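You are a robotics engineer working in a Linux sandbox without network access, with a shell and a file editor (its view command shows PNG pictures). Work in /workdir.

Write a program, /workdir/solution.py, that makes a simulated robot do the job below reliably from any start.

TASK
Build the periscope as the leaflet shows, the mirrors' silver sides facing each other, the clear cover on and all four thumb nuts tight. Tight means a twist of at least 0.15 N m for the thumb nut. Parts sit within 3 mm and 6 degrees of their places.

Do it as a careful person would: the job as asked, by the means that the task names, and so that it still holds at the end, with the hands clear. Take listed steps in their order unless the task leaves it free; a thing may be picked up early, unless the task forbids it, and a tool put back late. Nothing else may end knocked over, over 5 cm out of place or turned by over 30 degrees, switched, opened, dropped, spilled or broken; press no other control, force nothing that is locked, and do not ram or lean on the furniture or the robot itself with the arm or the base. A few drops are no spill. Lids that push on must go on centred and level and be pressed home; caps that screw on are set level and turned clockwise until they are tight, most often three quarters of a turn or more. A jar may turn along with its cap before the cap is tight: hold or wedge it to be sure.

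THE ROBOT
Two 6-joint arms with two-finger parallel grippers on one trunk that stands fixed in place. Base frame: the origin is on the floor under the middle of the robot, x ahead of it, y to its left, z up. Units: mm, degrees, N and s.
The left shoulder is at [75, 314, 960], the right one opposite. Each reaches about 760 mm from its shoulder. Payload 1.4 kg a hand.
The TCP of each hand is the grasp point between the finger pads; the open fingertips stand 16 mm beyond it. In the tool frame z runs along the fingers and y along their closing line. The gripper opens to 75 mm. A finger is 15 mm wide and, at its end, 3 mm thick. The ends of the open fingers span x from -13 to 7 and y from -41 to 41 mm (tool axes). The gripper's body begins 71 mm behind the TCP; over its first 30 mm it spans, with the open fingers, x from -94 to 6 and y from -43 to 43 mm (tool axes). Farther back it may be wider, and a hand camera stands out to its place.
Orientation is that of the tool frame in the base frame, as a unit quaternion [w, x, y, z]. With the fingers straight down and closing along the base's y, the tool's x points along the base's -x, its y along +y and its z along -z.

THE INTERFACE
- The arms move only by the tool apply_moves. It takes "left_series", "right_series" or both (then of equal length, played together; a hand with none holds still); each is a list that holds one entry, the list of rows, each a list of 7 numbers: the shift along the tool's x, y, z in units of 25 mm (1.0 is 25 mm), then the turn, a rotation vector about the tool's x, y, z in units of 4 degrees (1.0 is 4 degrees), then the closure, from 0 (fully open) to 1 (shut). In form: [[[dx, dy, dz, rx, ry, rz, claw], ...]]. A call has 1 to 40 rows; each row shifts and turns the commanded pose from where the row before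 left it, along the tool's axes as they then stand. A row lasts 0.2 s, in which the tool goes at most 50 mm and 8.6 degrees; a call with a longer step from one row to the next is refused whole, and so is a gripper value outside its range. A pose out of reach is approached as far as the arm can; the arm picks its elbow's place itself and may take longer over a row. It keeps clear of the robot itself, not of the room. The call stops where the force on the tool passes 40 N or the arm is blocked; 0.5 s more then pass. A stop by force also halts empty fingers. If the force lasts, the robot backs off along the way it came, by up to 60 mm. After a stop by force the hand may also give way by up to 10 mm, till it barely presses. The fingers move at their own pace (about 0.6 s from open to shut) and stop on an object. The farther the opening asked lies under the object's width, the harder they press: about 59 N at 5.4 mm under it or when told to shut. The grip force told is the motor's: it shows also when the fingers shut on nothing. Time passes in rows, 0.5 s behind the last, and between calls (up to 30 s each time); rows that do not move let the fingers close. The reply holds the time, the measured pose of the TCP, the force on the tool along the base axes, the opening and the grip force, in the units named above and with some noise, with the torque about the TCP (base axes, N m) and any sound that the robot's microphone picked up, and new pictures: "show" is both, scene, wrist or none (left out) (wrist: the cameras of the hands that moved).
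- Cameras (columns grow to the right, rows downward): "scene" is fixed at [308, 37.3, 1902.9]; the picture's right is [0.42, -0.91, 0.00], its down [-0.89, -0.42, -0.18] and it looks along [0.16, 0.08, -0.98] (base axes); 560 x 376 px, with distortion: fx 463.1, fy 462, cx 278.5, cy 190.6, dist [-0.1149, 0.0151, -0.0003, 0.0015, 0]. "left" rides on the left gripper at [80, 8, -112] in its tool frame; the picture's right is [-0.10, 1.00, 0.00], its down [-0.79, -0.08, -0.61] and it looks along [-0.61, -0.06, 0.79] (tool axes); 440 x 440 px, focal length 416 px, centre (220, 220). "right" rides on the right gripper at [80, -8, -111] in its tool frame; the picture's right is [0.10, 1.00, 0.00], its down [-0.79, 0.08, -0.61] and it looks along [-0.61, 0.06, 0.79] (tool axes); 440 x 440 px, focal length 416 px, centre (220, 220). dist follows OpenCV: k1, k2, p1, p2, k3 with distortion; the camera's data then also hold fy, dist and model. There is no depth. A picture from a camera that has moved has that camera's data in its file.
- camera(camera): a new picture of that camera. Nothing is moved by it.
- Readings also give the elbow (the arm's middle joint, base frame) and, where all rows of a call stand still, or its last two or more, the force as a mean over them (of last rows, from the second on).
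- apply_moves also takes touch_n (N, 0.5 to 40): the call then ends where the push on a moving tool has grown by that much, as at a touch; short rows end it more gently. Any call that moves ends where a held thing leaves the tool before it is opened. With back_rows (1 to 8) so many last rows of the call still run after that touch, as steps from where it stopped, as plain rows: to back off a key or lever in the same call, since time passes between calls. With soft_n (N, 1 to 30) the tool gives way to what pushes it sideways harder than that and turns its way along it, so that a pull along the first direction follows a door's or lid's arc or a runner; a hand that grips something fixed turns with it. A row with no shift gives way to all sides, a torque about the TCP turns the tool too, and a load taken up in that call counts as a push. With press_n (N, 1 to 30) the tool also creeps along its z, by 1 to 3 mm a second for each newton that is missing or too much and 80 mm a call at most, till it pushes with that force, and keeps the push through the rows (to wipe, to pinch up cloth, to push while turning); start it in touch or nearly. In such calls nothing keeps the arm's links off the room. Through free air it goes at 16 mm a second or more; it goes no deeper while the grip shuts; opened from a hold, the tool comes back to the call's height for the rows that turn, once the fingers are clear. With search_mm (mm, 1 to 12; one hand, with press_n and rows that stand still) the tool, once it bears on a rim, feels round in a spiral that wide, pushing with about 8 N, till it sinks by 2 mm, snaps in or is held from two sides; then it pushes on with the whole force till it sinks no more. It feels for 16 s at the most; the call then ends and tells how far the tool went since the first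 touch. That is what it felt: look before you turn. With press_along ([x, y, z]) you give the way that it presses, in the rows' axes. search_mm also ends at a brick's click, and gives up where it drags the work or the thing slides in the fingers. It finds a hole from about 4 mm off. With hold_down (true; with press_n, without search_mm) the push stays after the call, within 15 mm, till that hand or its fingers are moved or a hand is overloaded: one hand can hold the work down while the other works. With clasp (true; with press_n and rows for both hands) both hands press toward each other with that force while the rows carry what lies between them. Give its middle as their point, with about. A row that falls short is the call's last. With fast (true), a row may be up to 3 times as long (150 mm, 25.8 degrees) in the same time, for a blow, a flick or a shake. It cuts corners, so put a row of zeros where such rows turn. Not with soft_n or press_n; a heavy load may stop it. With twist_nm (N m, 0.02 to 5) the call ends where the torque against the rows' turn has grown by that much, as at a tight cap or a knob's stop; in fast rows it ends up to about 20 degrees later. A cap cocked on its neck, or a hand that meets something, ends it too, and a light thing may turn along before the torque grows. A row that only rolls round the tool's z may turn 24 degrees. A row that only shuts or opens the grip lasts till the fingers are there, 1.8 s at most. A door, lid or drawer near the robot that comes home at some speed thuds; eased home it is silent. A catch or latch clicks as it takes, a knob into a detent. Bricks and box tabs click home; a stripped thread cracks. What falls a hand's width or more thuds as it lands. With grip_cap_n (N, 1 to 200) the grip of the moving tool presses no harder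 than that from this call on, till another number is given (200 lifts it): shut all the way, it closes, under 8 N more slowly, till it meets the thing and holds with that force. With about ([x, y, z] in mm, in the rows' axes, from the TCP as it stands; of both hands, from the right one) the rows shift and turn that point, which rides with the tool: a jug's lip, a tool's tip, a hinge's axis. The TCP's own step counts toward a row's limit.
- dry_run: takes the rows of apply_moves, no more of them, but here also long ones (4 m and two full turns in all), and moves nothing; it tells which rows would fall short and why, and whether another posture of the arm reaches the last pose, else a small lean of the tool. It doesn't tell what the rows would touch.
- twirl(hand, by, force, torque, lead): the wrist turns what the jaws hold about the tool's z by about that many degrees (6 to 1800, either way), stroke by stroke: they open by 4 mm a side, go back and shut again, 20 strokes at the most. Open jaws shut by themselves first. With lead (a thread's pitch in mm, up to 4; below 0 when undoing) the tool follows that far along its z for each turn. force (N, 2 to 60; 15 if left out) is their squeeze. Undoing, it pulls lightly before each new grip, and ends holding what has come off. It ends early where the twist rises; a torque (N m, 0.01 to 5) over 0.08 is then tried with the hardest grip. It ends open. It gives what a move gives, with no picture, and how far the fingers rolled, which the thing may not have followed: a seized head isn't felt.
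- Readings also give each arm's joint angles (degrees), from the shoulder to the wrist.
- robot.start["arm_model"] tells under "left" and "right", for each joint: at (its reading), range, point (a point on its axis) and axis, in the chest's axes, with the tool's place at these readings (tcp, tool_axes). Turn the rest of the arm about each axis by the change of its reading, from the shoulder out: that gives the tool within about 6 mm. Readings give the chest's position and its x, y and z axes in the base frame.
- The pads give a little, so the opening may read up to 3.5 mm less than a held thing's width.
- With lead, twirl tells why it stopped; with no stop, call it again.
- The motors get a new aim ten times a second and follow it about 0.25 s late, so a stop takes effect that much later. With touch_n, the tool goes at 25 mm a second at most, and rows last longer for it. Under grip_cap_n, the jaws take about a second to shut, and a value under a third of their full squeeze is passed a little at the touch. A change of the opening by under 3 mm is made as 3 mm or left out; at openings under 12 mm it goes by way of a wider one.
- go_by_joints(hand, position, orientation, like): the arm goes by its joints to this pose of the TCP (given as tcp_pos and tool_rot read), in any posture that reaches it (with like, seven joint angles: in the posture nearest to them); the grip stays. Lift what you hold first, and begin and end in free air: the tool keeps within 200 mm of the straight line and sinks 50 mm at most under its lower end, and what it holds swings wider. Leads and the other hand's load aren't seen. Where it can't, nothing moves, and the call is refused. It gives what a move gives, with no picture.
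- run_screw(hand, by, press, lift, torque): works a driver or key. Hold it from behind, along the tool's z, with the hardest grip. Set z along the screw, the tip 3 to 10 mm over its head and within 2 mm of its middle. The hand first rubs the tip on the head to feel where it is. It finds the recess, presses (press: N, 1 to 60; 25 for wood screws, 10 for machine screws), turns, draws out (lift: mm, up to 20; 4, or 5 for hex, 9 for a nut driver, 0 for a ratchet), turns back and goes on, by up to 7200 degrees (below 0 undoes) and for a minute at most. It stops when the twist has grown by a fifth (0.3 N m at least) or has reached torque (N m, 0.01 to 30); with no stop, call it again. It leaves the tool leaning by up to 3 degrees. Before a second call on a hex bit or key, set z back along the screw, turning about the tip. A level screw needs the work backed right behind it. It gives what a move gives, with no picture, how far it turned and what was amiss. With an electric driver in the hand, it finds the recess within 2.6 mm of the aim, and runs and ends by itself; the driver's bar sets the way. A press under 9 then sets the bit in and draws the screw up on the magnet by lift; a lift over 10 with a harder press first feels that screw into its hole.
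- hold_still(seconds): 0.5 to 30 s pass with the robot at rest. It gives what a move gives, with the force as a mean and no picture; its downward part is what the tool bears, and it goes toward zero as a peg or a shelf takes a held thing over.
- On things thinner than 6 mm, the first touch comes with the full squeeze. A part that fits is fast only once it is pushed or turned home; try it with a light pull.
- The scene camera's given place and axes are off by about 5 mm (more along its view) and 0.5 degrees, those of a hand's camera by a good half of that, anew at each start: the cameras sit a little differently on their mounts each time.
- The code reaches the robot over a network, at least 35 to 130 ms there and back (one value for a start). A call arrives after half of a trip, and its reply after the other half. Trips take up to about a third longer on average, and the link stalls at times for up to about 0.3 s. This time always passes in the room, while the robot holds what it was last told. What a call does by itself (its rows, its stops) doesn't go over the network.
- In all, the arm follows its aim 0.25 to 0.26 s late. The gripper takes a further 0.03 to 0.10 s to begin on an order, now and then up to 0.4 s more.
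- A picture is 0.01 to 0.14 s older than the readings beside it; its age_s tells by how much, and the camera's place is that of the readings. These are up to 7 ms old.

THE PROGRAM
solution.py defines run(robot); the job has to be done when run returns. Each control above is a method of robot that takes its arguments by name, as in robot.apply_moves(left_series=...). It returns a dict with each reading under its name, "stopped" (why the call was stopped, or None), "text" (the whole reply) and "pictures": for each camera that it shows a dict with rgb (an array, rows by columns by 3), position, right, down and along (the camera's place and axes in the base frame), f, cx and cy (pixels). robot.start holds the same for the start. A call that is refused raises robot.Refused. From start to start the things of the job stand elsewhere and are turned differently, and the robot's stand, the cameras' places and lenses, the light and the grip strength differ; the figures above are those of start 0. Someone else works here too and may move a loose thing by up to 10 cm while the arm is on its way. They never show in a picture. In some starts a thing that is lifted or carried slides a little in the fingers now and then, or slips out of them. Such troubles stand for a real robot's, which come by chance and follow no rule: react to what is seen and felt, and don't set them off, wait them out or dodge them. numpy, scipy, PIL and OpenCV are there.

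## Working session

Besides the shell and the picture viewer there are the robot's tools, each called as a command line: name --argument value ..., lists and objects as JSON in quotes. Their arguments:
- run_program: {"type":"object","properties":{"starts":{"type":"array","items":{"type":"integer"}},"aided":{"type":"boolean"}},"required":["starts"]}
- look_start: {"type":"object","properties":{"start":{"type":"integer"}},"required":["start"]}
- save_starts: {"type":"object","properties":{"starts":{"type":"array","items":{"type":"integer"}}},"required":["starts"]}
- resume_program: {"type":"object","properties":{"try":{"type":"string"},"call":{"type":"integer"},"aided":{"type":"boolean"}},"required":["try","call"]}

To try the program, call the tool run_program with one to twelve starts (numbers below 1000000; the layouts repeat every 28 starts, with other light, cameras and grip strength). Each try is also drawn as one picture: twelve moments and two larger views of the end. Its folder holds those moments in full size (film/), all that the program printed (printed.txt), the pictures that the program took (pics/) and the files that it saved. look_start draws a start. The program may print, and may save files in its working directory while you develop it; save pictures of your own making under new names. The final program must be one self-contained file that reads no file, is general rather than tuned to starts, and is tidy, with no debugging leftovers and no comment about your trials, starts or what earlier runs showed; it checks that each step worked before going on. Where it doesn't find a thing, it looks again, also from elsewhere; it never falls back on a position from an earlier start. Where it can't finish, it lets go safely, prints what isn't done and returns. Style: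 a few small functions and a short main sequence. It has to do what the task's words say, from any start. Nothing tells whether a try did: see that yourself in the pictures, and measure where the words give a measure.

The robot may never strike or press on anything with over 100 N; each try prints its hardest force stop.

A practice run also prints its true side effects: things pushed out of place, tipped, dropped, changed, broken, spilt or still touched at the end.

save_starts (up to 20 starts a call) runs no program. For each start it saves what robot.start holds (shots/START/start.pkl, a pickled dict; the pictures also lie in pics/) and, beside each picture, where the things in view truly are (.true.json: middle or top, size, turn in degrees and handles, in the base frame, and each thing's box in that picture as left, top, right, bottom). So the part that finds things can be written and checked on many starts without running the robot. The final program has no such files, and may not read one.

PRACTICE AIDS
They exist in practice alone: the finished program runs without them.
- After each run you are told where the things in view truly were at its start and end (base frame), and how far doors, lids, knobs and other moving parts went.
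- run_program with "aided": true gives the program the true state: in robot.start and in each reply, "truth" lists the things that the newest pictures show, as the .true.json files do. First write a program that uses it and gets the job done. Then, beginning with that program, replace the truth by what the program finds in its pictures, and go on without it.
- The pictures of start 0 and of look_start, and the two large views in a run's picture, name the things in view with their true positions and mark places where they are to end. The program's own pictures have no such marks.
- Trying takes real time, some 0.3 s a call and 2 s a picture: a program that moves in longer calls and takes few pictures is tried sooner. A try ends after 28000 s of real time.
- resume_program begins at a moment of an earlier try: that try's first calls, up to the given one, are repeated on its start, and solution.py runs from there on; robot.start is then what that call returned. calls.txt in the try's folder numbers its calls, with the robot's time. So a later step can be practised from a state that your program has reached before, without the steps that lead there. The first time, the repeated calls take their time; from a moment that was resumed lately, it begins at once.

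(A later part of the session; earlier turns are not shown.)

```bash
cd /workdir; cat src/a_base.py
```

```text
"""Builds the periscope: walls, panes, mirrors, cover, thumb nuts.

Lengths are in mm and angles in degrees; poses are 4 x 4 matrices.  The hand cameras do all the
seeing.  Every picture of the board or the rack also refines the arms' joint offsets.
"""
from itertools import product

import cv2
import numpy as np
from numpy.linalg import inv, norm
from scipy.spatial.transform import Rotation

TABLE, TRAY_TOP = 740.0, 757.0
THICK, HEIGHT, SUNK = 8.0, 58.0, 10.0
LENGTH = {"end wall": 63.0, "long wall": 137.0, "pane": 75.0, "mirror": 70.0}
GROOVES = [(kind, s * x, s * y, angle) for kind, x, y, angle in (
    ("end wall", 104, 0, 90), ("long wall", -39.5, 39, 0), ("pane", 70.5, 39, 0),
    ("mirror", 66, 0, 45)) for s in (1, -1)]
SLOTS = [("long wall", 104, 0, 90), ("long wall", 52, 0, 90)] + [
    (kind, x, y, 90) for kind, x in (("end wall", 0), ("pane", -52), ("mirror", -104))
    for y in (52, -52)]
STUDS, STUD_TOP = list(product((119, -119), (49, -49))), 65.5
# Outline of a finger in the tool frame, with y counted from its pad.
FINGER_BACK = np.array([[5.8, 2.8, 14.5], [5.91, 7.48, -12.03], [6.14, 19.45, -41.11]])
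FINGER_PAD = np.array([[4, .15, 15.42], [-5.25, .12, 15.38], [-17.92, .11, 1.12],
                       [-45.13, 1.92, -29.38]])
TIP = 15.5
UP = np.array([0.0, 0.0, 1.0])


class Failed(Exception):
    """A step did not work."""


# ---------------------------------------------------------------- geometry

def pose(position=(0, 0, 0), rotation=np.eye(3)):
    T = np.eye(4)
    T[:3, :3], T[:3, 3] = rotation, position
    return T


def shift(x=0.0, y=0.0, z=0.0):
    return pose((x, y, z))


def turn(x=0.0, y=0.0, z=0.0):
    return pose(rotation=cv2.Rodrigues(np.radians([x, y, z]))[0])


def twist(T):
    return np.r_[T[:3, 3], Rotation.from_matrix(T[:3, :3]).as_rotvec(degrees=True)]


def untwist(v):
    return shift(*v[:3]) @ turn(*v[3:])


def gap(A, B):
    """Shift and turn from pose A to pose B, along the base axes."""
    return np.r_[B[:3, 3] - A[:3, 3], twist(B @ inv(A))[3:]]


def nudged(T, v):
    return pose(T[:3, 3] + v[:3], (turn(*v[3:]) @ T)[:3, :3])


def apply(T, points):
    return np.asarray(points, float) @ T[:3, :3].T + T[:3, 3]


def unit(v):
    return v / (norm(v, axis=-1, keepdims=True) + 1e-12)


def wrap(angle, period=360):
    return (angle + period / 2) % period - period / 2


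def bearing(v):
    return np.degrees(np.arctan2(v[1], v[0]))


def facing(azimuth, lean=0.0):
    """Fingers down, the camera looking toward azimuth; lean swings the fingertips that way."""
    return turn(z=azimuth) @ turn(y=180 - lean)


def raised(T, by):
    return shift(z=by) @ T


def corners(half):
    return np.array(list(product((1, -1), repeat=3))) * half


# ---------------------------------------------------------------- the arms

class Arm:
    """One arm.  Poses are true poses: the readings corrected by the joint offsets."""

    # From the shoulder out: each joint's place in the link before it, and its axis.
    LINKS = [((0, 0, 0), 2), ((20, 0, 0), 1), ((0, 0, 264), 1), ((-60, 0, 245), 1),
             ((0, 0, 74), 0), ((0, 0, 0), 2)]
    TOOL = np.array([44, 0, 166.3])
    SAG = np.array([0, .05, .3, .4, 1, 0])

    def __init__(self, robot, side, errors):
        self.robot, self.side, self.offsets, self.mount_error = robot, side, errors[:6], errors[6:]
        self.root = np.r_[robot.start["arm_model"][side]["point"][0][:2],
                          robot.start["chest position"][2]]
        self.claw, self.balance = 0.0, np.ones(3, np.float32)
        self.take(robot.start)
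        self.command = self.reading
        camera = robot.start["pictures"][side]
        axes = Rotation.from_matrix(np.c_[camera["right"], camera["down"], camera["along"]])
        self.given_mount = inv(self.reading) @ pose(camera["position"], axes.as_matrix())

    def chain(self, q):
        """The tool's pose and each joint's axis and place."""
        T, axes, points = pose(self.root), [], []
        for (place, k), angle in zip(self.LINKS, q):
            T = T @ pose(place, turn(*np.eye(3)[k] * angle)[:3, :3])
            axes.append(T[:3, k])
            points.append(T[:3, 3])
        return T @ pose(self.TOOL), np.array(axes), np.array(points)

    def solve(self, T):
        """The joint angles for a pose, and the degrees that the tightest joint has to spare."""
        wrist = apply(T, -self.TOOL) - self.root
        out = bearing(wrist)
        axes = (turn(z=-out) @ T)[:3, :3]
        pitch = wrap(bearing(axes[::-2, 2]) - 150) + 150
        ahead = norm(wrist[:2]) - 20 - 74 * np.sin(np.radians(pitch))
        above = wrist[2] - 74 * np.cos(np.radians(pitch))
        span, upper, fore = np.hypot(ahead, above), 264, np.hypot(60, 245)
        bend = np.arccos(np.clip((span ** 2 - upper ** 2 - fore ** 2) / (2 * upper * fore), -1, 1))
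        shoulder = bearing([above, ahead]) - bearing([upper + fore * np.cos(bend),
                                                      fore * np.sin(bend)])
        elbow = np.degrees(bend) + bearing([245, 60])
        q = np.array([out, shoulder, elbow, pitch - shoulder - elbow,
                      -np.degrees(np.arcsin(axes[1, 2])), bearing(axes[1, 1::-1])])
        return q, min((515.5 - span) / 2, 150 - elbow, 88 - abs(q[3]), 70 - abs(q[4]),
                      118 - abs(q[5]))

    def sag(self, q):
        T, axes, at = self.chain(q)
        loads = [(apply(T, [-20, 0, -110]), 1), (at[3], .5), ((at[2] + at[3]) / 2, .8),
                 (at[2], .8), ((at[1] + at[2]) / 2, 1)]
        levers = [sum((p - at[j]) * kg for p, kg in loads[:n])
                  for j, n in enumerate((5, 5, 3, 1, 1, 1))]
        return self.SAG * (axes * np.cross(levers, -0.0098 * UP)).sum(1)

    def joints_for(self, T):
        """The joint readings at which the tool truly has pose T."""
        q = self.solve(T)[0] - self.offsets
        return q - self.sag(q)

    def room(self, *poses):
        """What the tightest joint has to spare at these poses; below 0 is out of reach."""
        spare = []
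        for T in poses:
            q, room = self.solve(T)
            q -= self.offsets
            spare.append(min(room, 88 - abs(q[3]), 118 - abs(q[5]), q[2] - 17.5))
        return min(spare)

    @property
    def pose(self):
        return self.chain(self.bent + self.offsets)[0]

    @property
    def mount(self):
        return self.given_mount @ untwist(self.mount_error)

    def take(self, reply):
        """Keeps the readings of a reply."""
        self.reply = reply
        w, x, y, z = reply[self.side + "_tool_rot"]
        self.reading = pose(reply[self.side + "_tcp_pos"],
                            Rotation.from_quat([x, y, z, w]).as_matrix())
        self.q = self.solve(self.reading)[0]
        self.bent = self.q + self.sag(self.q)
        self.opening = reply[self.side + "_opening"]
        self.force = np.array(reply[self.side + "_force"])
        return reply

    def play(self, path, still=0, **options):
        """Commands the tool through a list of poses in the readings' terms."""
        rows, last = [], self.command
        for T in list(path) + [path[-1]] * still:
            rows.append([*map(float, twist(inv(last) @ T) / np.repeat([25, 4], 3)), self.claw])
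            last = T
        for first in range(0, len(rows), 40):
            series = {self.side + "_series": [rows[first:first + 40]]}
            reply = self.take(self.robot.apply_moves(**series, **options))
            self.command = last
            if reply["stopped"] or "out of reach" in reply["text"]:
                self.command = self.reading
                break
        return reply

    def line(self, start, end, step):
        way = gap(start, end)
        count = int(max(norm(way[:3]) / step, norm(way[3:]) / 7)) + 1
        return [nudged(start, way * (k + 1) / count) for k in range(count)]

    def reading_for(self, T):
        return self.chain(self.joints_for(T))[0]

    def move(self, *poses, step=25, **options):
        """Goes along straight lines."""
        path = [self.command]
        for T in poses:
            path += self.line(path[-1], self.reading_for(T), step)
        return self.play(path[1:], **options)

    def travel(self, T, **options):
        """Goes through free air, turning the way that the joints allow."""
        start, end = self.solve(self.command)[0], self.joints_for(T)
        path = [self.command]
        for share in np.linspace(0, 1, int(abs(end - start).max() / 6) + 2)[1:]:
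            point = self.chain(start + (end - start) * share)[0]
            point[2, 3] = max(point[2, 3], min(self.command[2, 3], T[2, 3]) - 10)
            path += self.line(path[-1], point, 40)
        reply = self.play(path[1:], **options)
        if reply["stopped"]:
            raise Failed(f"the {self.side} arm was stopped on its way")
        slack = gap(self.reading, self.command)
        if norm(slack[:3]) > 6 or norm(slack[3:]) > 2:
            self.command = self.reading
            self.move(T, **options)

    def settle(self, T, within=0.3, tries=7):
        """Works the joints' friction out until the tool stands at T."""
        goal = self.reading_for(T)
        for _ in range(tries):
            miss = gap(self.reading, goal)
            if norm(miss[:2]) < within and abs(miss[2]) < 1 and norm(miss[3:]) < within:
                break
            self.play(self.line(self.command, nudged(self.command, miss * 0.8), 25))

    def grip(self, opening, force=200):
        self.claw = float(np.clip(1 - opening / 75, 0, 1))
        self.play([self.command], still=1, grip_cap_n=force)
        return self.opening

    def aimed(self, target, distance, orientation):
        """The pose from which the camera sees target between the fingertips."""
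        camera = orientation @ self.mount
        sight = unit(apply(orientation, [0, 0, TIP]) - camera[:3, 3])
        return shift(*(target - camera[:3, 3] - sight * distance)) @ orientation

    def look(self):
        self.take(self.robot.hold_still(seconds=0.5))
        return View(self, self.robot.camera(camera=self.side)["pictures"][self.side])
```

```bash
cd /workdir; cat src/b_see.py
```

```text
# ---------------------------------------------------------------- pictures

def sample(image, pixels):
    """Values of an image at any array of pixel positions; NaN outside it."""
    flat = np.asarray(pixels, np.float32).reshape(-1, 2)
    padded = np.pad(flat, ((0, -len(flat) % 1024 + 1024), (0, 0))).reshape(-1, 1024, 2)
    values = cv2.remap(image, padded, None, cv2.INTER_LINEAR, borderValue=(np.nan,) * 4)
    return values.reshape(-1, *image.shape[2:])[:len(flat)].reshape(
        pixels.shape[:-1] + image.shape[2:])


def traits(rgb):
    """How much each colour looks like each kind of thing; a step of 1 is a clear difference."""
    r, g, b = np.moveaxis(rgb, -1, 0)
    total = r + g + b + 30
    light = np.log(total) / 0.25
    return np.stack([-light, light, (r - b) / total / 0.05, (r + g - 2 * b) / total / 0.15,
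                     (g - r) / total / 0.08, (b - r) / total / 0.05, (r - g) / total / 0.1,
                     (b - r) / total / 0.03], -1)


TRAIT = {name: k for k, name in enumerate(
    ("dark", "light", "wood", "end wall", "long wall", "pane", "mirror", "steel"))}


class View:
    """A hand camera's picture, with the arm's state at that moment."""

    def __init__(self, arm, picture):
        self.arm, self.bent, self.opening = arm, arm.bent, arm.opening
        self.rgb = picture["rgb"].astype(np.float32) * arm.balance
        self.f, self.centre = picture["f"], np.array([picture["cx"], picture["cy"]]) - 0.5
        self.clear = self.rgb.copy()
        self.clear[self.hand_mask()] = np.nan

    @property
    def camera(self):
        return self.arm.chain(self.bent + self.arm.offsets)[0] @ self.arm.mount

    def pixels(self, T, points):
        """Where points lie in the picture, T being their frame as the camera sees it."""
        seen = apply(T, points)
        return seen[..., :2] / np.maximum(seen[..., 2:], 1) * self.f + self.centre

    def ground(self, pixel, z):
        """The point at height z that a pixel shows."""
        camera = self.camera
        ray = camera[:3, :3] @ np.r_[(pixel - self.centre) / self.f, 1]
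        return camera[:3, 3] + ray * (z - camera[2, 3]) / min(ray[2], -0.05)

    def hand_mask(self):
        mask = np.zeros(self.rgb.shape[:2], np.uint8)
        pieces = [corners([50, 90, 6]) + [-40, 0, -64]]
        root = [[6, 32, -71], [6, -1, -71], [-85, -1, -71]]
        for side in (1, -1):
            for points in (np.r_[FINGER_BACK[:2], FINGER_PAD, root[1:]],
                           np.r_[FINGER_BACK[1:], FINGER_PAD[2:], root]):
                pieces.append((points + [0, self.opening / 2, 0]) * [1, side, 1])
        for points in pieces:
            outline = self.pixels(inv(self.arm.mount), points).round().astype(np.int32)
            cv2.fillConvexPoly(mask, cv2.convexHull(outline), 1)
        return cv2.dilate(mask, np.ones((5, 5), np.uint8)) > 0

    def balance(self):
        """Gains that give the commonest light colour, the table's, its usual hue."""
        seen = self.clear[~np.isnan(self.clear[..., 0])] + 1
        seen = seen[(seen.sum(1) > 0.8 * np.median(seen.sum(1))) & (seen.max(1) < 250)]
        hues, bins = np.log(seen[:, ::2] / seen[:, 1:2]), np.arange(-0.3, 0.3, 0.005)
        counts = cv2.GaussianBlur(np.histogram2d(*hues.T, bins)[0], (0, 0), 2)
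        red, blue = bins[list(np.unravel_index(counts.argmax(), counts.shape))]
        return np.exp([0.05 - red, 0, -0.125 - blue], dtype=np.float32)

    def from_above(self, image, z, grid, tip=0):
        """An image of this view redrawn on a level grid at height z."""
        points = np.dstack([grid, np.full(grid.shape[:2], z)])
        return np.nan_to_num(sample(image, self.pixels(inv(self.camera @ turn(x=tip)), points)))


class Edges:
    """Points along a model's edges: direction, outward side, the trait inside, and precision."""

    def __init__(self):
        self.rows = np.zeros((0, 11))

    def add(self, a, b, outward, trait, blur=1.0, spacing=4.0):
        a, b = np.asarray(a, float), np.asarray(b, float)
        length = norm(b - a)
        inset = min(2.0, 0.3 * length) / length
        shares = np.linspace(inset, 1 - inset, max(3, int(length / spacing)))
        self.put(a + np.outer(shares, b - a), unit(b - a), outward, trait, blur)

    def put(self, points, along, outward, trait, blur=1.0):
        rows = np.zeros((len(points), 11))
        rows[:, :3], rows[:, 3:6], rows[:, 6:9] = points, along, outward
        rows[:, 9:] = TRAIT[trait], blur
        self.rows = np.r_[self.rows, rows]

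    def add_circle(self, radius, z, trait, blur=1.0, count=36, bulge=0):
        angles = np.radians(np.arange(count) * 360 / count)
        out = np.c_[np.cos(angles), np.sin(angles), 0 * angles]
        self.put(out * radius + UP * z, np.cross(UP, out), unit(out + UP * bulge), trait, blur)

    def add_box(self, T, half, eye, trait, blur=1.0, rounded=0.0, floor=False, spacing=4.0):
        """The outline of a box as it is seen from eye."""
        eye, core = apply(inv(T), eye), np.array(half) - rounded
        for k, i, j in ((0, 1, 2), (1, 2, 0), (2, 0, 1)):
            for si, sj in product((1, -1), repeat=2):
                middle, along = np.zeros(3), np.eye(3)[k] * core[k]
                middle[i], middle[j] = si * core[i], sj * core[j]
                both_or_none = (si * eye[i] > core[i]) == (sj * eye[j] > core[j])
                if both_or_none or (middle[2] < 0 and not floor):
                    continue
                out = unit(np.cross(along, middle - eye))
                out *= np.sign(out @ middle)
                a, b = apply(T, middle + out * rounded + [along, -along])
                self.add(a, b, T[:3, :3] @ out, trait, blur, spacing)

    def hide(self, T, half, eye):
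        """Drops the points that lie behind a box."""
        eye, points = apply(inv(T), eye), apply(inv(T), self.rows[:, :3])
        ways = points - eye + 1e-9
        ends = np.sort([(-np.array(half) - eye) / ways, (half - eye) / ways], axis=0)
        enter, leave = ends[0].max(1), ends[1].min(1)
        outside = (abs(points) > half).any(1)
        self.rows = self.rows[~((enter < leave) & (enter < 1) & (leave > 0) & outside)]

    def drawn(self, view, T):
        """Pixel positions and outward normals."""
        points, along, outward = self.rows[:, :3], self.rows[:, 3:6], self.rows[:, 6:9]
        at = view.pixels(T, points)
        normal = unit((view.pixels(T, points + along) - at)[:, ::-1] * [-1, 1])
        side = ((view.pixels(T, points + outward) - at) * normal).sum(1, keepdims=True)
        return at, normal * np.where(side < 0, -1, 1)

    def own_trait(self, rgb):
        kinds = self.rows[:, 9].astype(int)
        return traits(rgb)[np.arange(len(kinds)), ..., kinds]

    def contrast(self, image, at, normal):
        """How well each point parts inside from outside; at may hold many trials per point."""
        step = normal[:, None] * 2.5
        inside, outside = (self.own_trait(sample(image, at + s)) for s in (-step, step))
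        return np.nan_to_num(np.clip(inside - outside, -0.5, 1.5))

    def seek(self, image, at, normal, reach):
        """The picture's edge across each point, whether there is one, and whether it is in view."""
        steps = np.arange(-reach - 2, reach + 2.01, 0.5)
        line = at[:, None] + normal[:, None] * steps[:, None]
        beside = normal[:, None, ::-1] * [-1, 1]
        rgb = sum(sample(image, line + beside * k) for k in (-1, 0, 1)) / 3
        trait = self.own_trait(rgb)
        fall = np.nan_to_num(trait[:, :-8] - trait[:, 8:])
        slope = np.nan_to_num(norm(rgb[:, 2:] - rgb[:, :-2], axis=2))
        before, peak, after = slope[:, 2:-4], slope[:, 3:-3], slope[:, 4:-2]
        merit = np.sqrt(peak) * np.clip(fall, 0, 2) * (peak >= before) * (peak >= after)
        best = np.arange(len(at)), (merit * np.exp(-0.5 * (steps[4:-4] / reach) ** 2)).argmax(1)
        a, b, c = before[best], peak[best], after[best]
        offset = steps[4:-4][best[1]] + 0.25 * (a - c) / np.minimum(a - 2 * b + c, -1e-6)
        in_view = ~np.isnan(trait[:, len(steps) // 2 + np.array([-4, 4])]).any(1)
        return at + normal * offset[:, None], (fall[best] > 0.6) & (merit[best] > 0), in_view


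def fit(view, edges, frame, mean, spread, reaches, start=None, image=None):
    """Moves the parameters of frame(v) until the edges lie on the picture's.

    Returns them, their covariance, and how many points agree out of how many in view."""
    image = view.clear if image is None else image
    v, prior = np.array(mean if start is None else start, float), inv(spread)
    if not len(edges.rows):
        return v, spread, 0, 0
    points, blur = edges.rows[:, :3], edges.rows[:, 10]
    for reach in reaches:
        at, normal = edges.drawn(view, frame(v))
        found, good, in_view = edges.seek(image, at, normal, reach)

        def misses(v):
            return ((view.pixels(frame(v), points) - found) * normal).sum(1) * good

        J = np.array([misses(v + d) - misses(v) for d in np.eye(len(v)) * 0.01]).T * 100
        miss = misses(v)
        for _ in range(4):
            weight = good / (1 + (miss / (reach / 3)) ** 2) ** 2 / (0.8 * blur) ** 2
            information = J.T @ (J * weight[:, None]) + prior
            step = -np.linalg.solve(information, J.T @ (weight * miss) + prior @ (v - mean))
            v, miss = v + step, miss + J @ step
    return v, inv(information), int((good & in_view & (abs(miss) < 1.3)).sum()), int(in_view.sum())


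# ---------------------------------------------------------------- the board and the rack

def part_half(kind):
    return np.array([LENGTH[kind], THICK, HEIGHT]) / 2


class Tray:
    """A wooden plate on the table.  Its frame lies in the middle of its top."""

    def __init__(self, name, place, size, slots=(), filled=False, studs=()):
        self.name, self.place, self.slots, self.studs = name, place, slots, studs
        self.half, self.top = np.array(size) / 2, TABLE + size[2]
        self.filled = [filled] * len(slots)
        self.seen = None

    @property
    def pose(self):
        return self.posed(self.place)

    def posed(self, place):
        return shift(*place[:2], self.top) @ turn(z=place[2])

    def seat(self, k):
        """The pose of the part that stands in slot k, in the tray's frame."""
        _, x, y, angle = self.slots[k]
        return shift(x, y, HEIGHT / 2 - SUNK) @ turn(z=angle)

    def solids(self):
        parts = [(self.seat(k), part_half(slot[0]))
                 for k, slot in enumerate(self.slots) if self.filled[k]]
        return parts + [(shift(x, y, STUD_TOP / 2), np.array([3, 3, STUD_TOP / 2]))
                        for x, y in self.studs]

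    def edges(self, eye):
        edges = Edges()
        for k, (kind, x, y, angle) in enumerate(self.slots):
            if self.filled[k]:
                half = part_half(kind) - UP * SUNK / 2
                edges.add_box(raised(self.seat(k), SUNK / 2), half, eye, kind, 2.0, rounded=1.0)
            else:
                rim = shift(x, y) @ turn(z=angle)
                for a, b, out in rectangle(rim, part_half(kind) + 0.55):
                    edges.add(a, b, out, "dark")
        edges.add_box(shift(z=-self.half[2]), self.half, eye, "wood", 2.0, floor=True,
                      spacing=6 if self.slots else 3)
        for x, y in self.studs:
            foot = np.array([x, y, 0.0])
            across = unit(np.cross(foot - eye, UP))
            for out in (across, -across):
                edges.add(foot + out * 3 + UP * 6, foot + out * 3 + UP * 62, out, "steel")
        for T, half in self.solids():
            edges.hide(T, half + 1.0, eye)
        return edges

    def layers(self):
        """For a search from above: (trait, height, points that should show it)."""
        layers = {}
        for k, (kind, x, y, angle) in enumerate(self.slots):
            line = np.outer(np.arange(3 - LENGTH[kind] / 2, LENGTH[kind] / 2, 4), [1, 0, 0])
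            keys = [(kind, 44), (kind, 30)] if self.filled[k] else [("dark", 0)]
            for key in keys:
                layers.setdefault(key, []).extend(apply(self.seat(k), line)[:, :2])
        if not self.slots:
            layers = {("wood", 0): ring(self.half - 9), ("table", 0): ring(self.half + 12)}
        return [(trait, self.top + z, np.array(points)) for (trait, z), points in layers.items()]


def rectangle(T, half):
    """The four sides of a rectangle: both ends and the outward direction."""
    ends = apply(T, corners([*half[:2], 0])[[0, 4, 6, 2]])
    return [(a, b, unit(np.cross(b - a, T[:3, 2]))) for a, b in zip(ends, np.roll(ends, -1, 0))]


def ring(half, spacing=5):
    """Points (x, y) around a rectangle."""
    return np.concatenate([np.linspace(a, b, int(norm(b - a) / spacing) + 1, endpoint=False)
                           for a, b, _ in rectangle(np.eye(4), half)])[:, :2]


def likeness(view, kind):
    """An image that is near 1 where the picture shows a kind of thing and 0 elsewhere."""
    dark, _, wood, yellow, green, _, red, _ = np.moveaxis(
        traits(cv2.GaussianBlur(view.rgb, (0, 0), 0.8)), -1, 0)
    around = traits(cv2.morphologyEx(view.rgb, cv2.MORPH_CLOSE, np.ones((23, 23), np.uint8)))
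    signs = {
        "dark": [(dark - around[..., TRAIT["dark"]]) / 2, around[..., TRAIT["wood"]] - 1],
        "end wall": [2 * (yellow - 3.2), red < 1.4],
        "long wall": [2 * (green - 0.6), red < 1.4],
        "mirror": [2 * (red - 1.7)],
        "pane": [0 * red],
        "wood": [2 * (wood - 1.3), 4 * (1.2 - red)],
        "table": [2 * (1.7 - wood)],
        "handle": [6 * (red - 0.68), 3.4 - yellow],
        "not handle": [6 * (0.85 - red)]}[kind]
    image = np.prod(np.clip(signs, 0, 1), axis=0) * ~np.isnan(view.clear[..., 0])
    return image.astype(np.float32)


def search(views, layers, period, tips=(0,), cell=4.0):
    """The likeliest places (x, y, yaw) of a pattern in some views, each with the camera's tip."""
    middle = np.mean([view.ground(view.centre, TRAY_TOP)[:2] for view in views], axis=0)
    grid = np.dstack(np.meshgrid(*[np.arange(-80, 81) * cell] * 2)) + middle
    images = {kind: [likeness(view, kind) for view in views] for kind, _, _ in layers}
    reach = int(max(norm(points, axis=1).max() for _, _, points in layers) / cell) + 1
    found = []
    for tip in tips:
        plans = [cv2.GaussianBlur(np.max([view.from_above(image, z, grid, tip) for view, image
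                                          in zip(views, images[kind])], axis=0), (0, 0), 1.0)
                 for kind, z, _ in layers]
        for yaw in range(-period // 2, period // 2, 4):
            score = 0
            for plan, (_, _, points) in zip(plans, layers):
                kernel = np.zeros((2 * reach + 1,) * 2, np.float32)
                cells = (points @ turn(z=yaw)[:2, :2].T / cell).round().astype(int) + reach
                np.add.at(kernel, (cells[:, 1], cells[:, 0]), 1)
                score = score + cv2.filter2D(plan, -1, kernel, borderType=cv2.BORDER_CONSTANT)
            best = np.unravel_index(score.argmax(), score.shape)
            found.append((score[best], np.r_[grid[best], yaw], tip))
    guesses = []
    for _, place, tip in sorted(found, key=lambda f: -f[0]):
        if all(norm(place - other) > 10 or tip != other_tip for other, other_tip in guesses):
            guesses.append((place, tip))
    return guesses[:6]


class Bench:
    """Both arms' errors and the places of the board and the rack, estimated together."""

    def __init__(self, robot):
        self.robot, self.state = robot, np.zeros(33)
        arm_spread = [1.5, 3, 3, 4, 2.5, 3, 2.5, 2.5, 2.5, 0.2, 0.2, 0.2]
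        self.spread = np.diag(np.r_[arm_spread * 2, [100, 100, 50] * 3] ** 2)
        self.left = Arm(robot, "left", self.state[:12])
        self.right = Arm(robot, "right", self.state[12:24])
        self.board = Tray("board", self.state[24:27], (262, 120, 17), GROOVES, False, STUDS)
        self.rack = Tray("rack", self.state[27:30], (260, 210, 17), SLOTS, True)
        self.mat = Tray("cover's board", self.state[30:], (270, 210, 12))
        self.span = {self.left: np.arange(12), self.right: np.arange(12, 24),
                     self.board: np.arange(24, 27), self.rack: np.arange(27, 30),
                     self.mat: np.arange(30, 33)}
        for arm in (self.left, self.right):
            self.tie_offsets(arm)

    def tie_offsets(self, arm):
        """Amid its workspace an arm's offsets turn the tool but hardly shift it."""
        T = pose(arm.root + [300, 0, -80]) @ facing(0)
        q, span = arm.solve(T)[0], self.span[arm][:6]
        _, axes, points = arm.chain(q)
        J = np.radians(np.cross(axes, T[:3, 3] - points)).T / 3.0
        spread = inv(inv(self.spread[np.ix_(span, span)]) + J.T @ J)
        self.absorb(span, -spread @ J.T @ J @ arm.sag(q), spread)

    def loosen(self, tray, by):
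        """Allows for the tray having moved by about so many mm."""
        span = self.span[tray]
        self.spread[span, span] += np.square([by, by, by / 2])

    def absorb(self, span, values, spread):
        """Takes over a new estimate of a part of the state."""
        before = self.spread[np.ix_(span, span)]
        gain = self.spread[:, span] @ inv(before)
        self.state += gain @ (values - self.state[span])
        self.spread += gain @ (spread - before) @ gain.T

    def find_mount(self, view):
        """Measures where the camera sits on the hand, from the outline of the open fingers."""
        arm, edges = view.arm, Edges()
        for side, (line, outward) in product((1, -1), ((FINGER_BACK, 1), (FINGER_PAD, -1))):
            line = (line + [0, view.opening / 2, 0]) * [1, side, 1]
            for a, b in zip(line, line[1:]):
                edges.add(a, b, [0, outward * side, 0], "dark", 0.8, spacing=2)
        given, span = inv(arm.given_mount), self.span[arm][6:]
        trials = np.array(list(product(np.arange(-8, 8.1), repeat=3)))
        at = view.pixels(given, edges.rows[:, None, :3] - trials @ given[:3, :3])
        best = trials[edges.contrast(view.rgb, at, edges.drawn(view, given)[1]).sum(0).argmax()]
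        v, spread, agree, seen = fit(
            view, edges, lambda v: inv(arm.given_mount @ untwist(v)), self.state[span],
            self.spread[np.ix_(span, span)], (5, 3, 2), np.r_[best, 0, 0, 0], view.rgb)
        if agree > 0.8 * seen:
            self.absorb(span, v, spread)
        return agree > 0.8 * seen

    def register(self, view, tray, held=None, guess=None):
        """Fits a tray to a view; returns the number of agreeing points and a way to accept it."""
        arm = view.arm
        span = np.r_[self.span[arm], self.span[tray]]
        place, tip = (tray.place.copy(), 0) if guess is None else guess
        mean = np.r_[self.state[span[:12]], place, np.zeros(6)]
        spread = np.diag(np.r_[np.zeros(15), np.repeat([0.8, 0.25], 3) ** 2])
        spread[:15, :15] = self.spread[np.ix_(span, span)]
        if guess is not None:
            spread[12:15, 12:15] += np.diag([100, 100, 50]) ** 2

        def frame(v):
            tool = arm.chain(view.bent + v[:6])[0] @ untwist(v[15:])
            return inv(tool @ arm.given_mount @ untwist(v[6:12])) @ tray.posed(v[12:15])

        def model(v):
            camera = inv(frame(v))
            edges = tray.edges(camera[:3, 3])
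            if held is not None:
                edges.hide(camera @ inv(arm.mount) @ held[0], held[1], camera[:3, 3])
            return edges

        def toward(T, v):
            """The likeliest parameters near v that give the tray pose T in the camera."""
            for _ in range(2):
                back = inv(frame(v))
                J = np.array([twist(back @ frame(v + d)) for d in np.eye(21) * 0.01]).T * 100
                v = v + spread @ J.T @ inv(J @ spread @ J.T + 0.01 * np.eye(6)) @ twist(back @ T)
            return v

        v = toward(turn(x=-tip) @ frame(mean), mean) if tip else mean
        edges = model(v)
        at, normal = edges.drawn(view, frame(v))
        trials = np.array(list(product(np.arange(-18, 18.1, 2), repeat=2)))
        score = edges.contrast(view.clear, at[:, None] + trials, normal).sum(0)
        aside = trials[(score * (1 - norm(trials, axis=1) / 100)).argmax()] / view.f
        v = toward(shift(*aside * frame(v)[2, 3]) @ frame(v), v)
        v = fit(view, edges, frame, mean, spread, (9, 6) if guess is None else (14, 9, 6), v)[0]
        v, after, agree, seen = fit(view, model(v), frame, mean, spread, (4, 3, 2), v)
        surprise = (v - mean) @ inv(spread) @ (v - mean)

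        def accept():
            tray.place[:] = place
            self.spread[np.ix_(span, span)] = spread[:15, :15]
            self.absorb(span, v[:15], after[:15, :15])
            tray.seen = view.camera @ frame(v)

        return agree if agree > max(60, 0.55 * seen) and surprise < 150 else 0, accept

    def measure(self, view, tray, held=None, anywhere=True):
        """Finds a tray in a view, first where it was, then anywhere."""
        results = [self.register(view, tray, held)] if tray.seen is not None else []
        if not results or not results[0][0] and anywhere:
            pitch = self.span[view.arm][1:4]
            unsure = self.spread[np.ix_(pitch, pitch)].sum() > 2
            guesses = search([view], tray.layers(), 360 if any(tray.filled) else 180,
                             (-6, -3, 0, 3, 6) if unsure else (0,))
            results = [self.register(view, tray, held, guess) for guess in guesses]
        agree, accept = max(results, key=lambda result: result[0])
        if agree:
            accept()
        return agree > 0

    def find_mat(self, views):
        """Finds the cover's board, which a single view may not tell from other wood."""
        guess = search(views, self.mat.layers(), 180)[0]
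        agree, accept = max((self.register(view, self.mat, guess=guess) for view in views),
                            key=lambda result: result[0])
        if agree:
            accept()
            for view in views:
                self.measure(view, self.mat, anywhere=False)
        return agree > 0
```

```bash
cd /workdir; cat src/c_things.py; cat dev/build.py dev/hook.py dev/e2.py dev/replay.py dev/logs.py dev/lay.py
```

```text
# ---------------------------------------------------------------- the cover and the nuts

PLATE, HANDLE, ROUND = np.array([131, 60, 2.0]), np.array([40, 10, 14.0]), 3.0
# A nut's frame lies in the middle of its body, z toward its flat side.  Radius, bottom and top:
NUT_BODY, NUT_COLLAR, NUT_HOLE = (12.8, -6.5, 6.5), (7.5, -11.5, -6.5), 3.3


def locate(view, model, T, spread, reaches=(10, 6)):
    """Refines the pose of a thing with edges model(eye); also counts agreeing and seen points."""
    before, v = inv(view.camera) @ T, np.zeros(6)
    for stage in (reaches, (4, 3, 2)):
        edges = model(inv(before @ untwist(v))[:3, 3])
        v, _, agree, seen = fit(view, edges, lambda v: before @ untwist(v), np.zeros(6),
                                np.diag(np.square(spread)), stage, v)
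    return T @ untwist(v), agree, seen


def cover_edges(eye):
    """The cover's frame lies in the middle of its plate's underside."""
    edges, handle = Edges(), shift(z=2 * PLATE[2] + HANDLE[2])
    edges.add_box(shift(z=PLATE[2]), PLATE, eye, "steel", 1.5, floor=True, spacing=6)
    edges.hide(handle, HANDLE + 1, eye)
    edges.add_box(handle, HANDLE, eye, "wood", rounded=ROUND, floor=True, spacing=2.5)
    return edges


def find_cover(view):
    """The cover's pose, or None."""
    inside = np.concatenate([ring(HANDLE - inset, 4) for inset in (3, 7)])
    layers = [("handle", TABLE + 38, inside), ("not handle", TABLE + 38, ring(HANDLE + 24))]
    fits = [locate(view, cover_edges, shift(*place[:2], TABLE + 12) @ turn(z=place[2]),
                   [8, 8, 3, 3, 3, 4], (14, 9, 6))
            for place, _ in search([view], layers, 180)]
    T, agree, seen = max(fits, key=lambda f: f[1])
    return T if agree > max(70, 0.6 * seen) else None


def nut_edges(eye):
    edges = Edges()
    for radius, low, high in (NUT_BODY, NUT_COLLAR):
        edges.add_circle(radius, low, "dark", bulge=-1)
        edges.add_circle(radius, high, "dark", bulge=1)
        for side in (1, -1) if norm(eye[:2]) > radius else ():
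            out = turn(z=bearing(eye) + side * np.degrees(np.arccos(radius / norm(eye[:2]))))[:3, 0]
            edges.add(out * radius + UP * low, out * radius + UP * high, out, "dark", spacing=2)
    points, along, outward = edges.rows[:, :3], edges.rows[:, 3:6], edges.rows[:, 6:9]
    sight = unit(points - eye)
    aside = unit(np.cross(sight, along))
    aside *= np.sign((aside * outward).sum(1, keepdims=True))
    rays = (points + aside * 0.5)[:, None] + sight[:, None] * np.arange(-30, 30, 0.5)[:, None]
    for radius, low, high in (NUT_BODY, NUT_COLLAR):
        inside = (norm(rays[..., :2], axis=2) < radius) & (rays[..., 2] > low) & (rays[..., 2] < high)
        edges.rows[inside.any(1), 10] = 0
    edges.rows = edges.rows[edges.rows[:, 10] > 0]
    if abs(unit(eye)[2]) > 0.3:
        edges.add_circle(NUT_HOLE, NUT_BODY[2] if eye[2] > 0 else NUT_COLLAR[1], "dark", count=20)
    return edges


def dark_spots(view):
    """Pixels at the middles of dark grey patches that are about as large as a nut."""
    shade = traits(cv2.GaussianBlur(view.rgb, (0, 0), 1.0))
    around = cv2.morphologyEx(shade[..., TRAIT["light"]].copy(), cv2.MORPH_CLOSE, np.ones((95, 95)))
    dark = (around - shade[..., TRAIT["light"]] > 2.6) & (abs(shade[..., TRAIT["wood"]]) < 1.6)
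    dark = (dark & ~np.isnan(view.clear[..., 0])).astype(np.uint8)
    depth = cv2.distanceTransform(np.pad(dark, 1), cv2.DIST_L2, 5)[1:-1, 1:-1]
    spots = []
    while depth.max() > 4:
        pixel = np.array(np.unravel_index(depth.argmax(), depth.shape)[::-1])
        radius = view.f * 13 / norm(view.ground(pixel, TABLE + 15) - view.camera[:3, 3])
        if 0.45 * radius < depth.max() < 1.25 * radius:
            spots.append(pixel)
        cv2.circle(depth, pixel, int(max(1.4 * radius, 1.5 * depth.max())), 0, -1)
    return spots


def find_nut(view, pixel, z):
    """The pose of a nut that shows at a pixel and lies about at height z, and the fit's merit."""
    ways = [(0, 0), (180, 0)] + list(product((45, 90), range(0, 360, 30)))
    fits = [locate(view, nut_edges, pose(view.ground(pixel, z)) @ turn(z=heading) @ turn(y=tilt),
                   [6, 6, 6, 12, 12, 0.01], (12, 8, 6)) for tilt, heading in ways]
    return sorted(((T, agree / max(seen, 45)) for T, agree, seen in fits), key=lambda f: -f[1])
import sys,glob
src=''.join(open(f).read() for f in sorted(glob.glob('/workdir/src/*.py')))
open('/workdir/dev/prog.py','w').write(src)
if len(sys.argv)>1:
    src+='\n\n'+open('/workdir/dev/hook.py').read()
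    for f in sys.argv[1:]:
        if f!='dev': src+='\n\n'+open(f).read()
open('/workdir/solution.py','w').write(src)
# ---- development hooks
import pickle as _pk, time as _time, traceback as _tb
np.set_printoptions(precision=2,suppress=True,linewidth=220)
_LOG=[];_OUT=[];_LAST=[];_N=[0]
def say(*a):
    with open('dbg.txt','a') as f: print(f'[{_N[0]}]',*a,file=f)
class _Rob:
    def __init__(s,r): s._r=r;s.start=r.start;s.Refused=r.Refused;_LOG.append(('start',{},r.start))
    def __getattr__(s,n):
        def f(**k):
            r=getattr(s._r,n)(**k);_LOG.append((n,k,r));_N[0]+=1
            ex=[l for l in r['text'].split('\n') if not l.startswith(('left_','right_','time_s','chest','left joints allow','right joints allow','taken'))]
            sd=k.get('hand') or ('left' if 'left_series' in k else 'right' if 'right_series' in k else None)
            o={a:b for a,b in k.items() if 'series' not in a}
            if sd: 
                with open('calls2.txt','a') as g: print(_N[0],r.get('time_s'),n,sd[0],o,r[sd+'_tcp_pos'],'F',r[sd+'_force'],'M',r[sd+'_wrist_torque'],'op',r[sd+'_opening'],r[sd+'_grasp_force'],r['stopped'] or '',ex or '',file=g)
            if ex or r['stopped']: say('  !',n,o,r['stopped'],ex)
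            return r
        return f
def overlay(view,edges,T,txt='',s=1):
    im=np.uint8(np.where(np.isnan(view.clear),view.rgb*.8+[25,0,25],view.rgb))[:,:,::-1]
    im=cv2.resize(im,None,fx=s,fy=s,interpolation=cv2.INTER_CUBIC)
    if edges is not None and len(edges.rows):
        at,n=edges.drawn(view,T);f,g,iv=edges.seek(view.clear,at,n,2)
        for p,q,ok,i in zip(at,f,g,iv):
            if i: cv2.circle(im,tuple(np.round((p+.5)*s-.5).astype(int)),1 if s>1 else 0,(0,255,0) if ok and norm(p-q)<1.3 else (255,0,0),-1)
    im=im[::-1,::-1].copy();cv2.putText(im,txt,(4,16),0,.5,(0,255,255),1);return im
_fit=fit
def fit(view,edges,frame,*a,**k):
    o=_fit(view,edges,frame,*a,**k);_LAST[:]=[view,edges,frame(o[0]),o[2],o[3]];return o
_measure=Bench.measure
def _m(self,view,tray,*a,**k):
    old=tray.place.copy();ok=_measure(self,view,tray,*a,**k)
    say('measure',view.arm.side[0],tray.name,ok,_LAST[3:],tray.place,'d',tray.place-old,'local',gap(tray.pose,tray.seen) if ok else '')
    cv2.imwrite(f'o{_N[0]:04d}_{tray.name}.jpg',overlay(*_LAST[:3],f'{_N[0]} {tray.name} {ok}'));return ok
Bench.measure=_m
def truth(r,name): return [t for t in r.get('truth',[]) if name in t['name']]
def guarded(main):
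    def run(robot):
        try: main(_Rob(robot))
        except Exception:
            say(_tb.format_exc());print(_tb.format_exc()[-700:])
        _pk.dump(_LOG,open('log.pkl','wb'))
    return run
if 'run' in globals(): run=guarded(run)
def main(robot):
    b=Bench(robot)
    b.right.travel(shift(280,-380,980)@facing(0))
    for arm,views in((b.left,[(300,300,0),(330,130,-20),(330,260,-55),(280,380,None)]),(b.right,[(330,-130,20),(330,-260,55),(300,-260,0),(330,-400,-10),(420,-380,0)])):
        ok=False
        for x,y,az in views:
            arm.travel(shift(x,y,990)@facing(az or 0))
            if az is None: continue
            v=arm.look()
            if not ok: ok=b.find_mount(v);say('mount',ok,_LAST[3:],arm.mount_error)
            for t in(b.board,b.rack)[:2 if arm is b.left else 1]:
                if arm is b.left or az>0: b.measure(v,t)
        say('offsets',arm.offsets)
    sys.path.insert(0,'/workdir/dev');import lay
    L=lay.layout(int(os.getcwd().split('start')[-1])%28);R=b.right
    for t in lay.get(L,'periscope cover')+lay.get(L,'nut'):
        p=np.array(t['centre']);out=bearing(p-R.root)
        for d,az in((230,out+40),(175,out)):
            for lean in(0,10,20,30,40):
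                T=R.aimed(p,d,facing(az,lean))
                if R.room(T)>1: break
            R.travel(T);R.look();say('look',t['name'],p,t['tilt'],d,lean)
        R.move(raised(T,50))
import sys,os
run=guarded(main)
import sys;sys.path.insert(0,'/workdir/dev')
from logs import *
import prog as P, lay, os
from prog import *
np.set_printoptions(precision=2,suppress=True,linewidth=200)
class R: pass
def views(run,upto=18):
    """calibrate on the first pictures, return bench and all views"""
    L=load(run);r=R();r.start=L[0][2];b=Bench(r);V={};ok={}
    for i,side,p,rep in pics(L):
        arm=getattr(b,side);arm.take(rep);v=View(arm,p)
        if not ok.get(side):
            arm.balance=arm.balance*v.balance();ok[side]=b.find_mount(v);v=View(arm,p)
        if i<=upto:
            b.measure(v,b.board)
            if side=='left': b.measure(v,b.rack)
        V[i]=v
        if i==26: print(run,'mat',b.find_mat([w for w in V.values() if w.arm is b.right]),b.mat.place,[t['centre'][:2]+[t['yaw']+90] for t in lay.get(lay.layout(int(run.split('start')[1])),'cover board')])
    return b,V
def overlay(view,edges,T,txt='',s=1):
    im=np.uint8(np.where(np.isnan(view.clear),view.rgb*.8+[25,0,25],view.rgb))[:,:,::-1]
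    im=cv2.resize(im,None,fx=s,fy=s,interpolation=cv2.INTER_CUBIC)
    if edges is not None and len(edges.rows):
        at,n=edges.drawn(view,T);f,g,iv=edges.seek(view.clear,at,n,2)
        for p,q,ok,i in zip(at,f,g,iv):
            if i: cv2.circle(im,tuple(np.round((p+.5)*s-.5).astype(int)),1,(0,255,0) if ok and norm(p-q)<1.3 else (255,0,0),-1)
    im=im[::-1,::-1].copy();cv2.putText(im,txt,(4,16),0,.5,(0,255,255),1);return im
class Still(View):
    camera=None
    def __init__(s,t):
        s.i,s.side,rgb,s.bent,s.opening,s.f,s.centre,s.camera,s.mount,m=t
        s.rgb=rgb.astype(np.float32);s.clear=s.rgb.copy();s.clear[m]=np.nan
def stills():
    D=pickle.load(open('/workdir/dev/d007.pkl','rb'))
    return {s:[Still(t) for t in D[s][0]] for s in D}
import pickle,sys,numpy as np,cv2
sys.path.insert(0,'/workdir/dev')
def load(run):
    L=pickle.load(open(f'/workdir/runs/{run}/log.pkl','rb'))
    if isinstance(L[0],dict):
        L=[('start',{},L[0])]+[x for r in L[1:] if r['side'] in r['pictures'] for x in(('hold',{},r),('camera',{},dict(r,pictures={r['side']:r['pictures'][r['side']]})))]
    return L
def pics(L): return [(i,s,p,L[i-1][2]) for i,(n,k,r) in enumerate(L) if n=='camera' for s,p in r['pictures'].items()]
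def up(p): return np.ascontiguousarray(p['rgb'][::-1,::-1,::-1])
import json,glob,numpy as np
def layout(s):
    things={}
    for f in glob.glob(f'/workdir/shots/{s}/pics/*.true.json'):
        for t in json.load(open(f))['things']:
            things[(t['name'],tuple(t['centre']))]=t
    return list(things.values())
def get(L,n): return [t for t in L if n in t['name']]
if __name__=='__main__':
  for s in range(28):
    L=layout(s)
    g=lambda n:' '.join('(%d,%d|%d%s)'%(*t['centre'][:2],t['yaw'],' t%d'%t['tilt'] if t['tilt'] else '') for t in get(L,n))
    print(s,'R',g('rack'),'B',g('grooved'),'cb',g('cover board'),'C',g('periscope cover'),'N',g('nut'))
```

```bash
cd /workdir; python dev/lay.py; cat dev/e1.py; cat dev/c8.py; cat dev/sheet.py; ls runs
```

```text
0 R (549,388|-90) B (558,157|-163) cb (550,-192|-90) C (550,-156|0) N (575,-285|-111) (743,-276|-9 t180) (496,-309|102 t26) (646,-262|-90)
1 R (499,338|-90) B (552,76|-56) cb (500,-242|-90) C (500,-206|0) N (482,-382|-111 t180) (395,-380|0 t90) (531,-394|-143 t180) (610,-366|2 t90)
2 R (499,338|-90) B (597,52|-93) cb (503,-251|-91) C (503,-215|-1) N (373,-318|112) (446,-348|88) (629,-402|-119 t180) (578,-398|-42 t180)
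3 R (399,188|-90) B (503,-124|89) cb (400,-392|-90) C (400,-356|0) N (321,-475|-157) (376,-521|6 t90) (432,-462|-90) (496,-462|-90)
4 R (399,188|-90) B (504,-125|89) cb (400,-392|-90) C (321,-280|73 t5) N (352,-491|42) (402,-491|38) (455,-471|88) (496,-462|-90)
5 R (552,287|-90) B (554,-14|-73) cb (550,-292|-90) C (550,-256|0) N (395,-367|144) (511,-344|98)
6 R (499,238|-90) B (537,-39|74) cb (489,-354|-85) C (486,-318|5) N (585,-441|77) (452,-452|-14) (506,-435|-161) (653,-419|88 t90)
7 R (449,288|-90) B (503,10|96) cb (425,-277|-84) C (421,-241|6) N (428,-395|-129) (418,-346|-143) (360,-357|-173) (323,-414|8 t90)
8 R (549,288|-90) B (537,22|-97) cb (550,-292|-90) C (550,-256|0) N (404,-364|102 t53) (491,-411|42 t42) (543,-349|-132) (609,-376|-108)
9 R (549,288|-90) B (590,11|-118) cb (576,-271|-88) C (574,-235|2) N (420,-397|116 t90) (617,-410|-72 t180) (526,-435|28 t180) (675,-353|20)
10 R (547,289|-90) B (582,-55|4) cb (551,-302|-93) C (513,-233|-5) N (458,-384|-60) (520,-394|163) (566,-350|-9) (402,-340|-61 t49)
11 R (549,388|-90) B (539,110|-34) cb (550,-192|-90) C (550,-156|0) N (640,-291|-6) (488,-254|11) (472,-311|170) (574,-309|-110 t52)
12 R (449,338|-90) B (479,23|-72) cb (450,-242|-90) C (466,-205|0) N (354,-312|-90) (418,-312|-90) (565,-364|-6 t90) (365,-413|-77 t180)
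13 R (499,338|-90) B (522,39|104) cb (497,-242|-88) C (496,-206|2) N (443,-408|-179 t180) (536,-308|-86) (552,-359|-11) (601,-335|125)
14 R (549,288|-90) B (583,-65|-180) cb (550,-292|-90) C (589,-261|-3) N (471,-358|-109) (413,-411|-13) (535,-411|-122) (628,-411|-80)
15 R (499,338|-90) B (511,49|102) cb (490,-246|-86) C (443,-205|15) N (565,-331|-104) (508,-384|20 t90) (507,-313|-90) (462,-352|-5)
16 R (549,288|-90) B (578,37|-167) cb (546,-300|-84) C (488,-277|-175) N (567,-378|98) (516,-392|93) (396,-429|96 t90) (637,-359|144)
17 R (499,338|-90) B (489,76|-33) cb (518,-220|-97) C (523,-184|-7) N (383,-270|-157) (521,-320|-35) (433,-330|29) (626,-326|-98)
18 R (499,338|-90) B (492,107|158) cb (494,-250|-88) C (517,-183|-24) N (339,-320|93 t90) (564,-381|-177 t90) (432,-350|-34) (504,-366|-110 t51)
19 R (549,288|-90) B (580,3|44) cb (550,-292|-90) C (550,-256|0) N (635,-354|1) (509,-368|127) (562,-422|3 t90) (635,-415|179 t90)
20 R (499,338|-90) B (501,59|-80) cb (500,-242|-90) C (500,-206|0) N (375,-330|-35) (433,-340|-18) (583,-321|26) (493,-359|69 t50)
21 R (449,238|-90) B (550,-65|84) cb (450,-342|-90) C (348,-249|-105) N (472,-461|84) (347,-438|-46) (560,-470|166) (526,-417|-177)
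22 R (549,288|-90) B (597,35|28) cb (550,-292|-90) C (559,-223|16) N (526,-350|133) (408,-428|117 t90) (598,-363|-52) (682,-379|-57)
23 R (499,338|-90) B (494,48|105) cb (500,-242|-90) C (500,-206|0) N (373,-361|131) (438,-332|153) (500,-366|3 t90) (577,-304|46)
24 R (499,338|-90) B (521,37|131) cb (506,-243|-90) C (506,-207|0) N (374,-324|-112) (620,-388|-150 t180) (452,-324|-180) (548,-359|69 t51)
25 R (499,338|-90) B (492,59|-63) cb (500,-242|-90) C (500,-206|0) N (582,-324|105) (517,-343|162) (469,-359|-84 t42) (655,-319|-127 t90)
26 R (549,238|-90) B (563,-25|53) cb (523,-343|-82) C (496,-265|1) N (414,-424|-146) (517,-442|-176) (560,-382|89) (622,-454|7 t90)
27 R (549,288|-90) B (600,67|9) cb (549,-294|-89) C (548,-258|1) N (403,-354|-80 t51) (500,-383|-171) (581,-364|-89) (679,-365|-115)
def survey(b):
    for arm,views in((b.left,[(300,300,0),(330,130,-20),(330,260,-55),(370,-20,15)]),):
        ok=False
        for x,y,az in views:
            arm.travel(shift(x,y,990)@facing(az));v=arm.look()
            if not ok: ok=b.find_mount(v);say('mount',ok,_LAST[3:],arm.mount_error)
            for t in(b.board,b.rack): b.measure(v,t)
    say('offsets',b.left.offsets)
def hold(flip,lean,along=0): return turn(z=flip)@shift(along-4,0,HEIGHT/2-20+TIP)@facing(0,lean)
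def main(robot):
    b=Bench(robot);L=b.left
    b.right.travel(shift(280,-380,980)@facing(0))
    survey(b)
    for g,(kind,*_) in enumerate(GROOVES):
        opts=[]
        for s,f1,f2,lean in product([s for s in range(8) if b.rack.filled[s] and SLOTS[s][0]==kind],(0,180),(0,180),(0,10,-10,20,-20,30)):
            A=b.rack.pose@b.rack.seat(s)@hold(f1,lean);B=b.board.pose@b.board.seat(g)@hold(f2,lean)
            opts.append((min(L.room(A,B,raised(A,75),raised(B,75)),8)-abs(lean)/10,s,f1,f2,lean))
        sc,s,f1,f2,lean=max(opts);say('==',kind,g,sc,s,f1,f2,lean)
        if sc<0: continue
        L.claw=1-34/75
        L.travel(raised(b.rack.pose@b.rack.seat(s)@hold(f1,lean),85));b.measure(L.look(),b.rack)
        A=b.rack.seen@b.rack.seat(s)@hold(f1,lean)
        L.move(raised(A,10),A,step=15);L.settle(A,.6,3);say('pick err',gap(A,L.pose))
        H=inv(L.pose)@b.rack.seen@b.rack.seat(s)@turn(z=f1)
        v=twist(inv(inv(hold(0,lean)))@H);H=inv(hold(0,lean))@shift(v[0],0,v[2])@turn(y=v[4])
        L.grip(0);say('grip',L.opening,gap(A,L.pose),v)
        L.move(raised(A,15),raised(A,85),step=15);b.rack.filled[s]=False;b.loosen(b.rack,1)
        held=(H,part_half(kind)+1.5)
        goal=lambda T:T@b.board.seat(g)@turn(z=f2)@inv(H)
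        L.travel(raised(goal(b.board.pose),85));L.move(raised(goal(b.board.pose),65))
        b.measure(L.look(),b.board,held)
        G=raised(goal(b.board.seen),14);L.move(G,step=15);n=_N[0];L.settle(G);say('settled',_N[0]-n,twist(inv(G)@L.pose))
        b.measure(L.look(),b.board,held);G=goal(b.board.seen);say('seen err',twist(inv(G)@L.pose))
        n=_N[0];L.settle(raised(G,12));say('settled',_N[0]-n,twist(inv(G)@L.pose))
        down=lambda d,**k:L.play(L.line(L.command,raised(L.command,-d),3),**k)
        down(7);say('down',gap(G,L.pose),L.force)
        if gap(G,L.pose)[2]>8:
            L.play([L.command]*5,press_n=8,search_mm=4,press_along=[float(x) for x in -L.pose[2,:3]]);say('search',gap(G,L.pose),L.force);L.command=L.reading
            down(3)
        else: down(8)
        say('end',gap(G,L.pose),L.force)
        L.command=L.reading if False else L.command
        L.grip(15);b.board.filled[g]=True;b.loosen(b.board,2)
        L.move(raised(G,40),raised(G,85),step=15);b.measure(L.look(),b.board)
    L.travel(shift(330,130,990)@facing(-20));L.grip(75);L.look()
run=guarded(main)
from replay import *
from sheet import sheet
S=stills();F=[]
for s,V in S.items():
    for v in V[5:6]+V[8:10]:
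        T=find_cover(v)
        if T is not None and s not in (4,21): F.append([s,v,T])
def mk(z0,z1,R,H):
    def m(eye):
        e=Edges();h=shift(z=32-H[2])
        e.add_box(shift(z=(z0+z1)/2),np.array([131,60,(z1-z0)/2]),eye,"steel",1.5,floor=True,spacing=6);e.hide(h,H+1,eye)
        e.add_box(h,H,eye,"wood",rounded=R,floor=True,spacing=2.5);return e
    return m
for z0,z1,R,H in((0,6,4,(40,11,13)),(2,6,4,(40,11,13)),(5.9,6,4,(40,11,13)),(0,6,3,(40,10.5,13)),(0,6,3,(40,11,13)),(0,6,4,(40,11,13.5)),(0,5,4,(40,11,13.5))):
    o=[locate(v,mk(z0,z1,R,np.array(H,float)),pose([*T[:2,3],752])@turn(z=bearing(T[:3,0])),[8,8,3,1,1,4],(8,6)) for s,v,T in F]
    z=[x[0][2,3]-752 for x in o];print(z0,z1,R,H,sum(x[1] for x in o),sum(x[2] for x in o),np.mean(z),np.std(z))
v=S[8][8];sheet([np.uint8(np.clip(v.rgb[::-1,::-1,::-1],0,255))[100:220,280:440],np.uint8(np.clip(v.rgb[::-1,::-1,::-1],0,255))[270:390,0:160]],'../v/a.png',2,5)
import cv2, numpy as np, sys
def sheet(files,out,cols,scale=1.0,crop=None,labels=None):
    ims=[]
    for i,f in enumerate(files):
        im=cv2.imread(f) if isinstance(f,str) else f
        if crop: im=im[crop[1]:crop[3],crop[0]:crop[2]]
        im=cv2.resize(im,None,fx=scale,fy=scale,interpolation=cv2.INTER_CUBIC if scale>1 else cv2.INTER_AREA)
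        if labels: cv2.putText(im,str(labels[i]),(4,16),0,0.55,(0,255,255),2)
        ims.append(im)
    h=max(i.shape[0] for i in ims); w=max(i.shape[1] for i in ims)
    rows=(len(ims)+cols-1)//cols
    S=np.zeros((rows*h,cols*w,3),np.uint8)
    for i,im in enumerate(ims):
        S[i//cols*h:i//cols*h+im.shape[0],i%cols*w:i%cols*w+im.shape[1]]=im
    cv2.imwrite(out,S)
002_start1
004_start0
005_start12
005_start23
005_start7
006_start12
007_start0
007_start1
007_start10
007_start16
007_start18
007_start19
007_start21
007_start25
007_start26
007_start4
007_start8
007_start9
```

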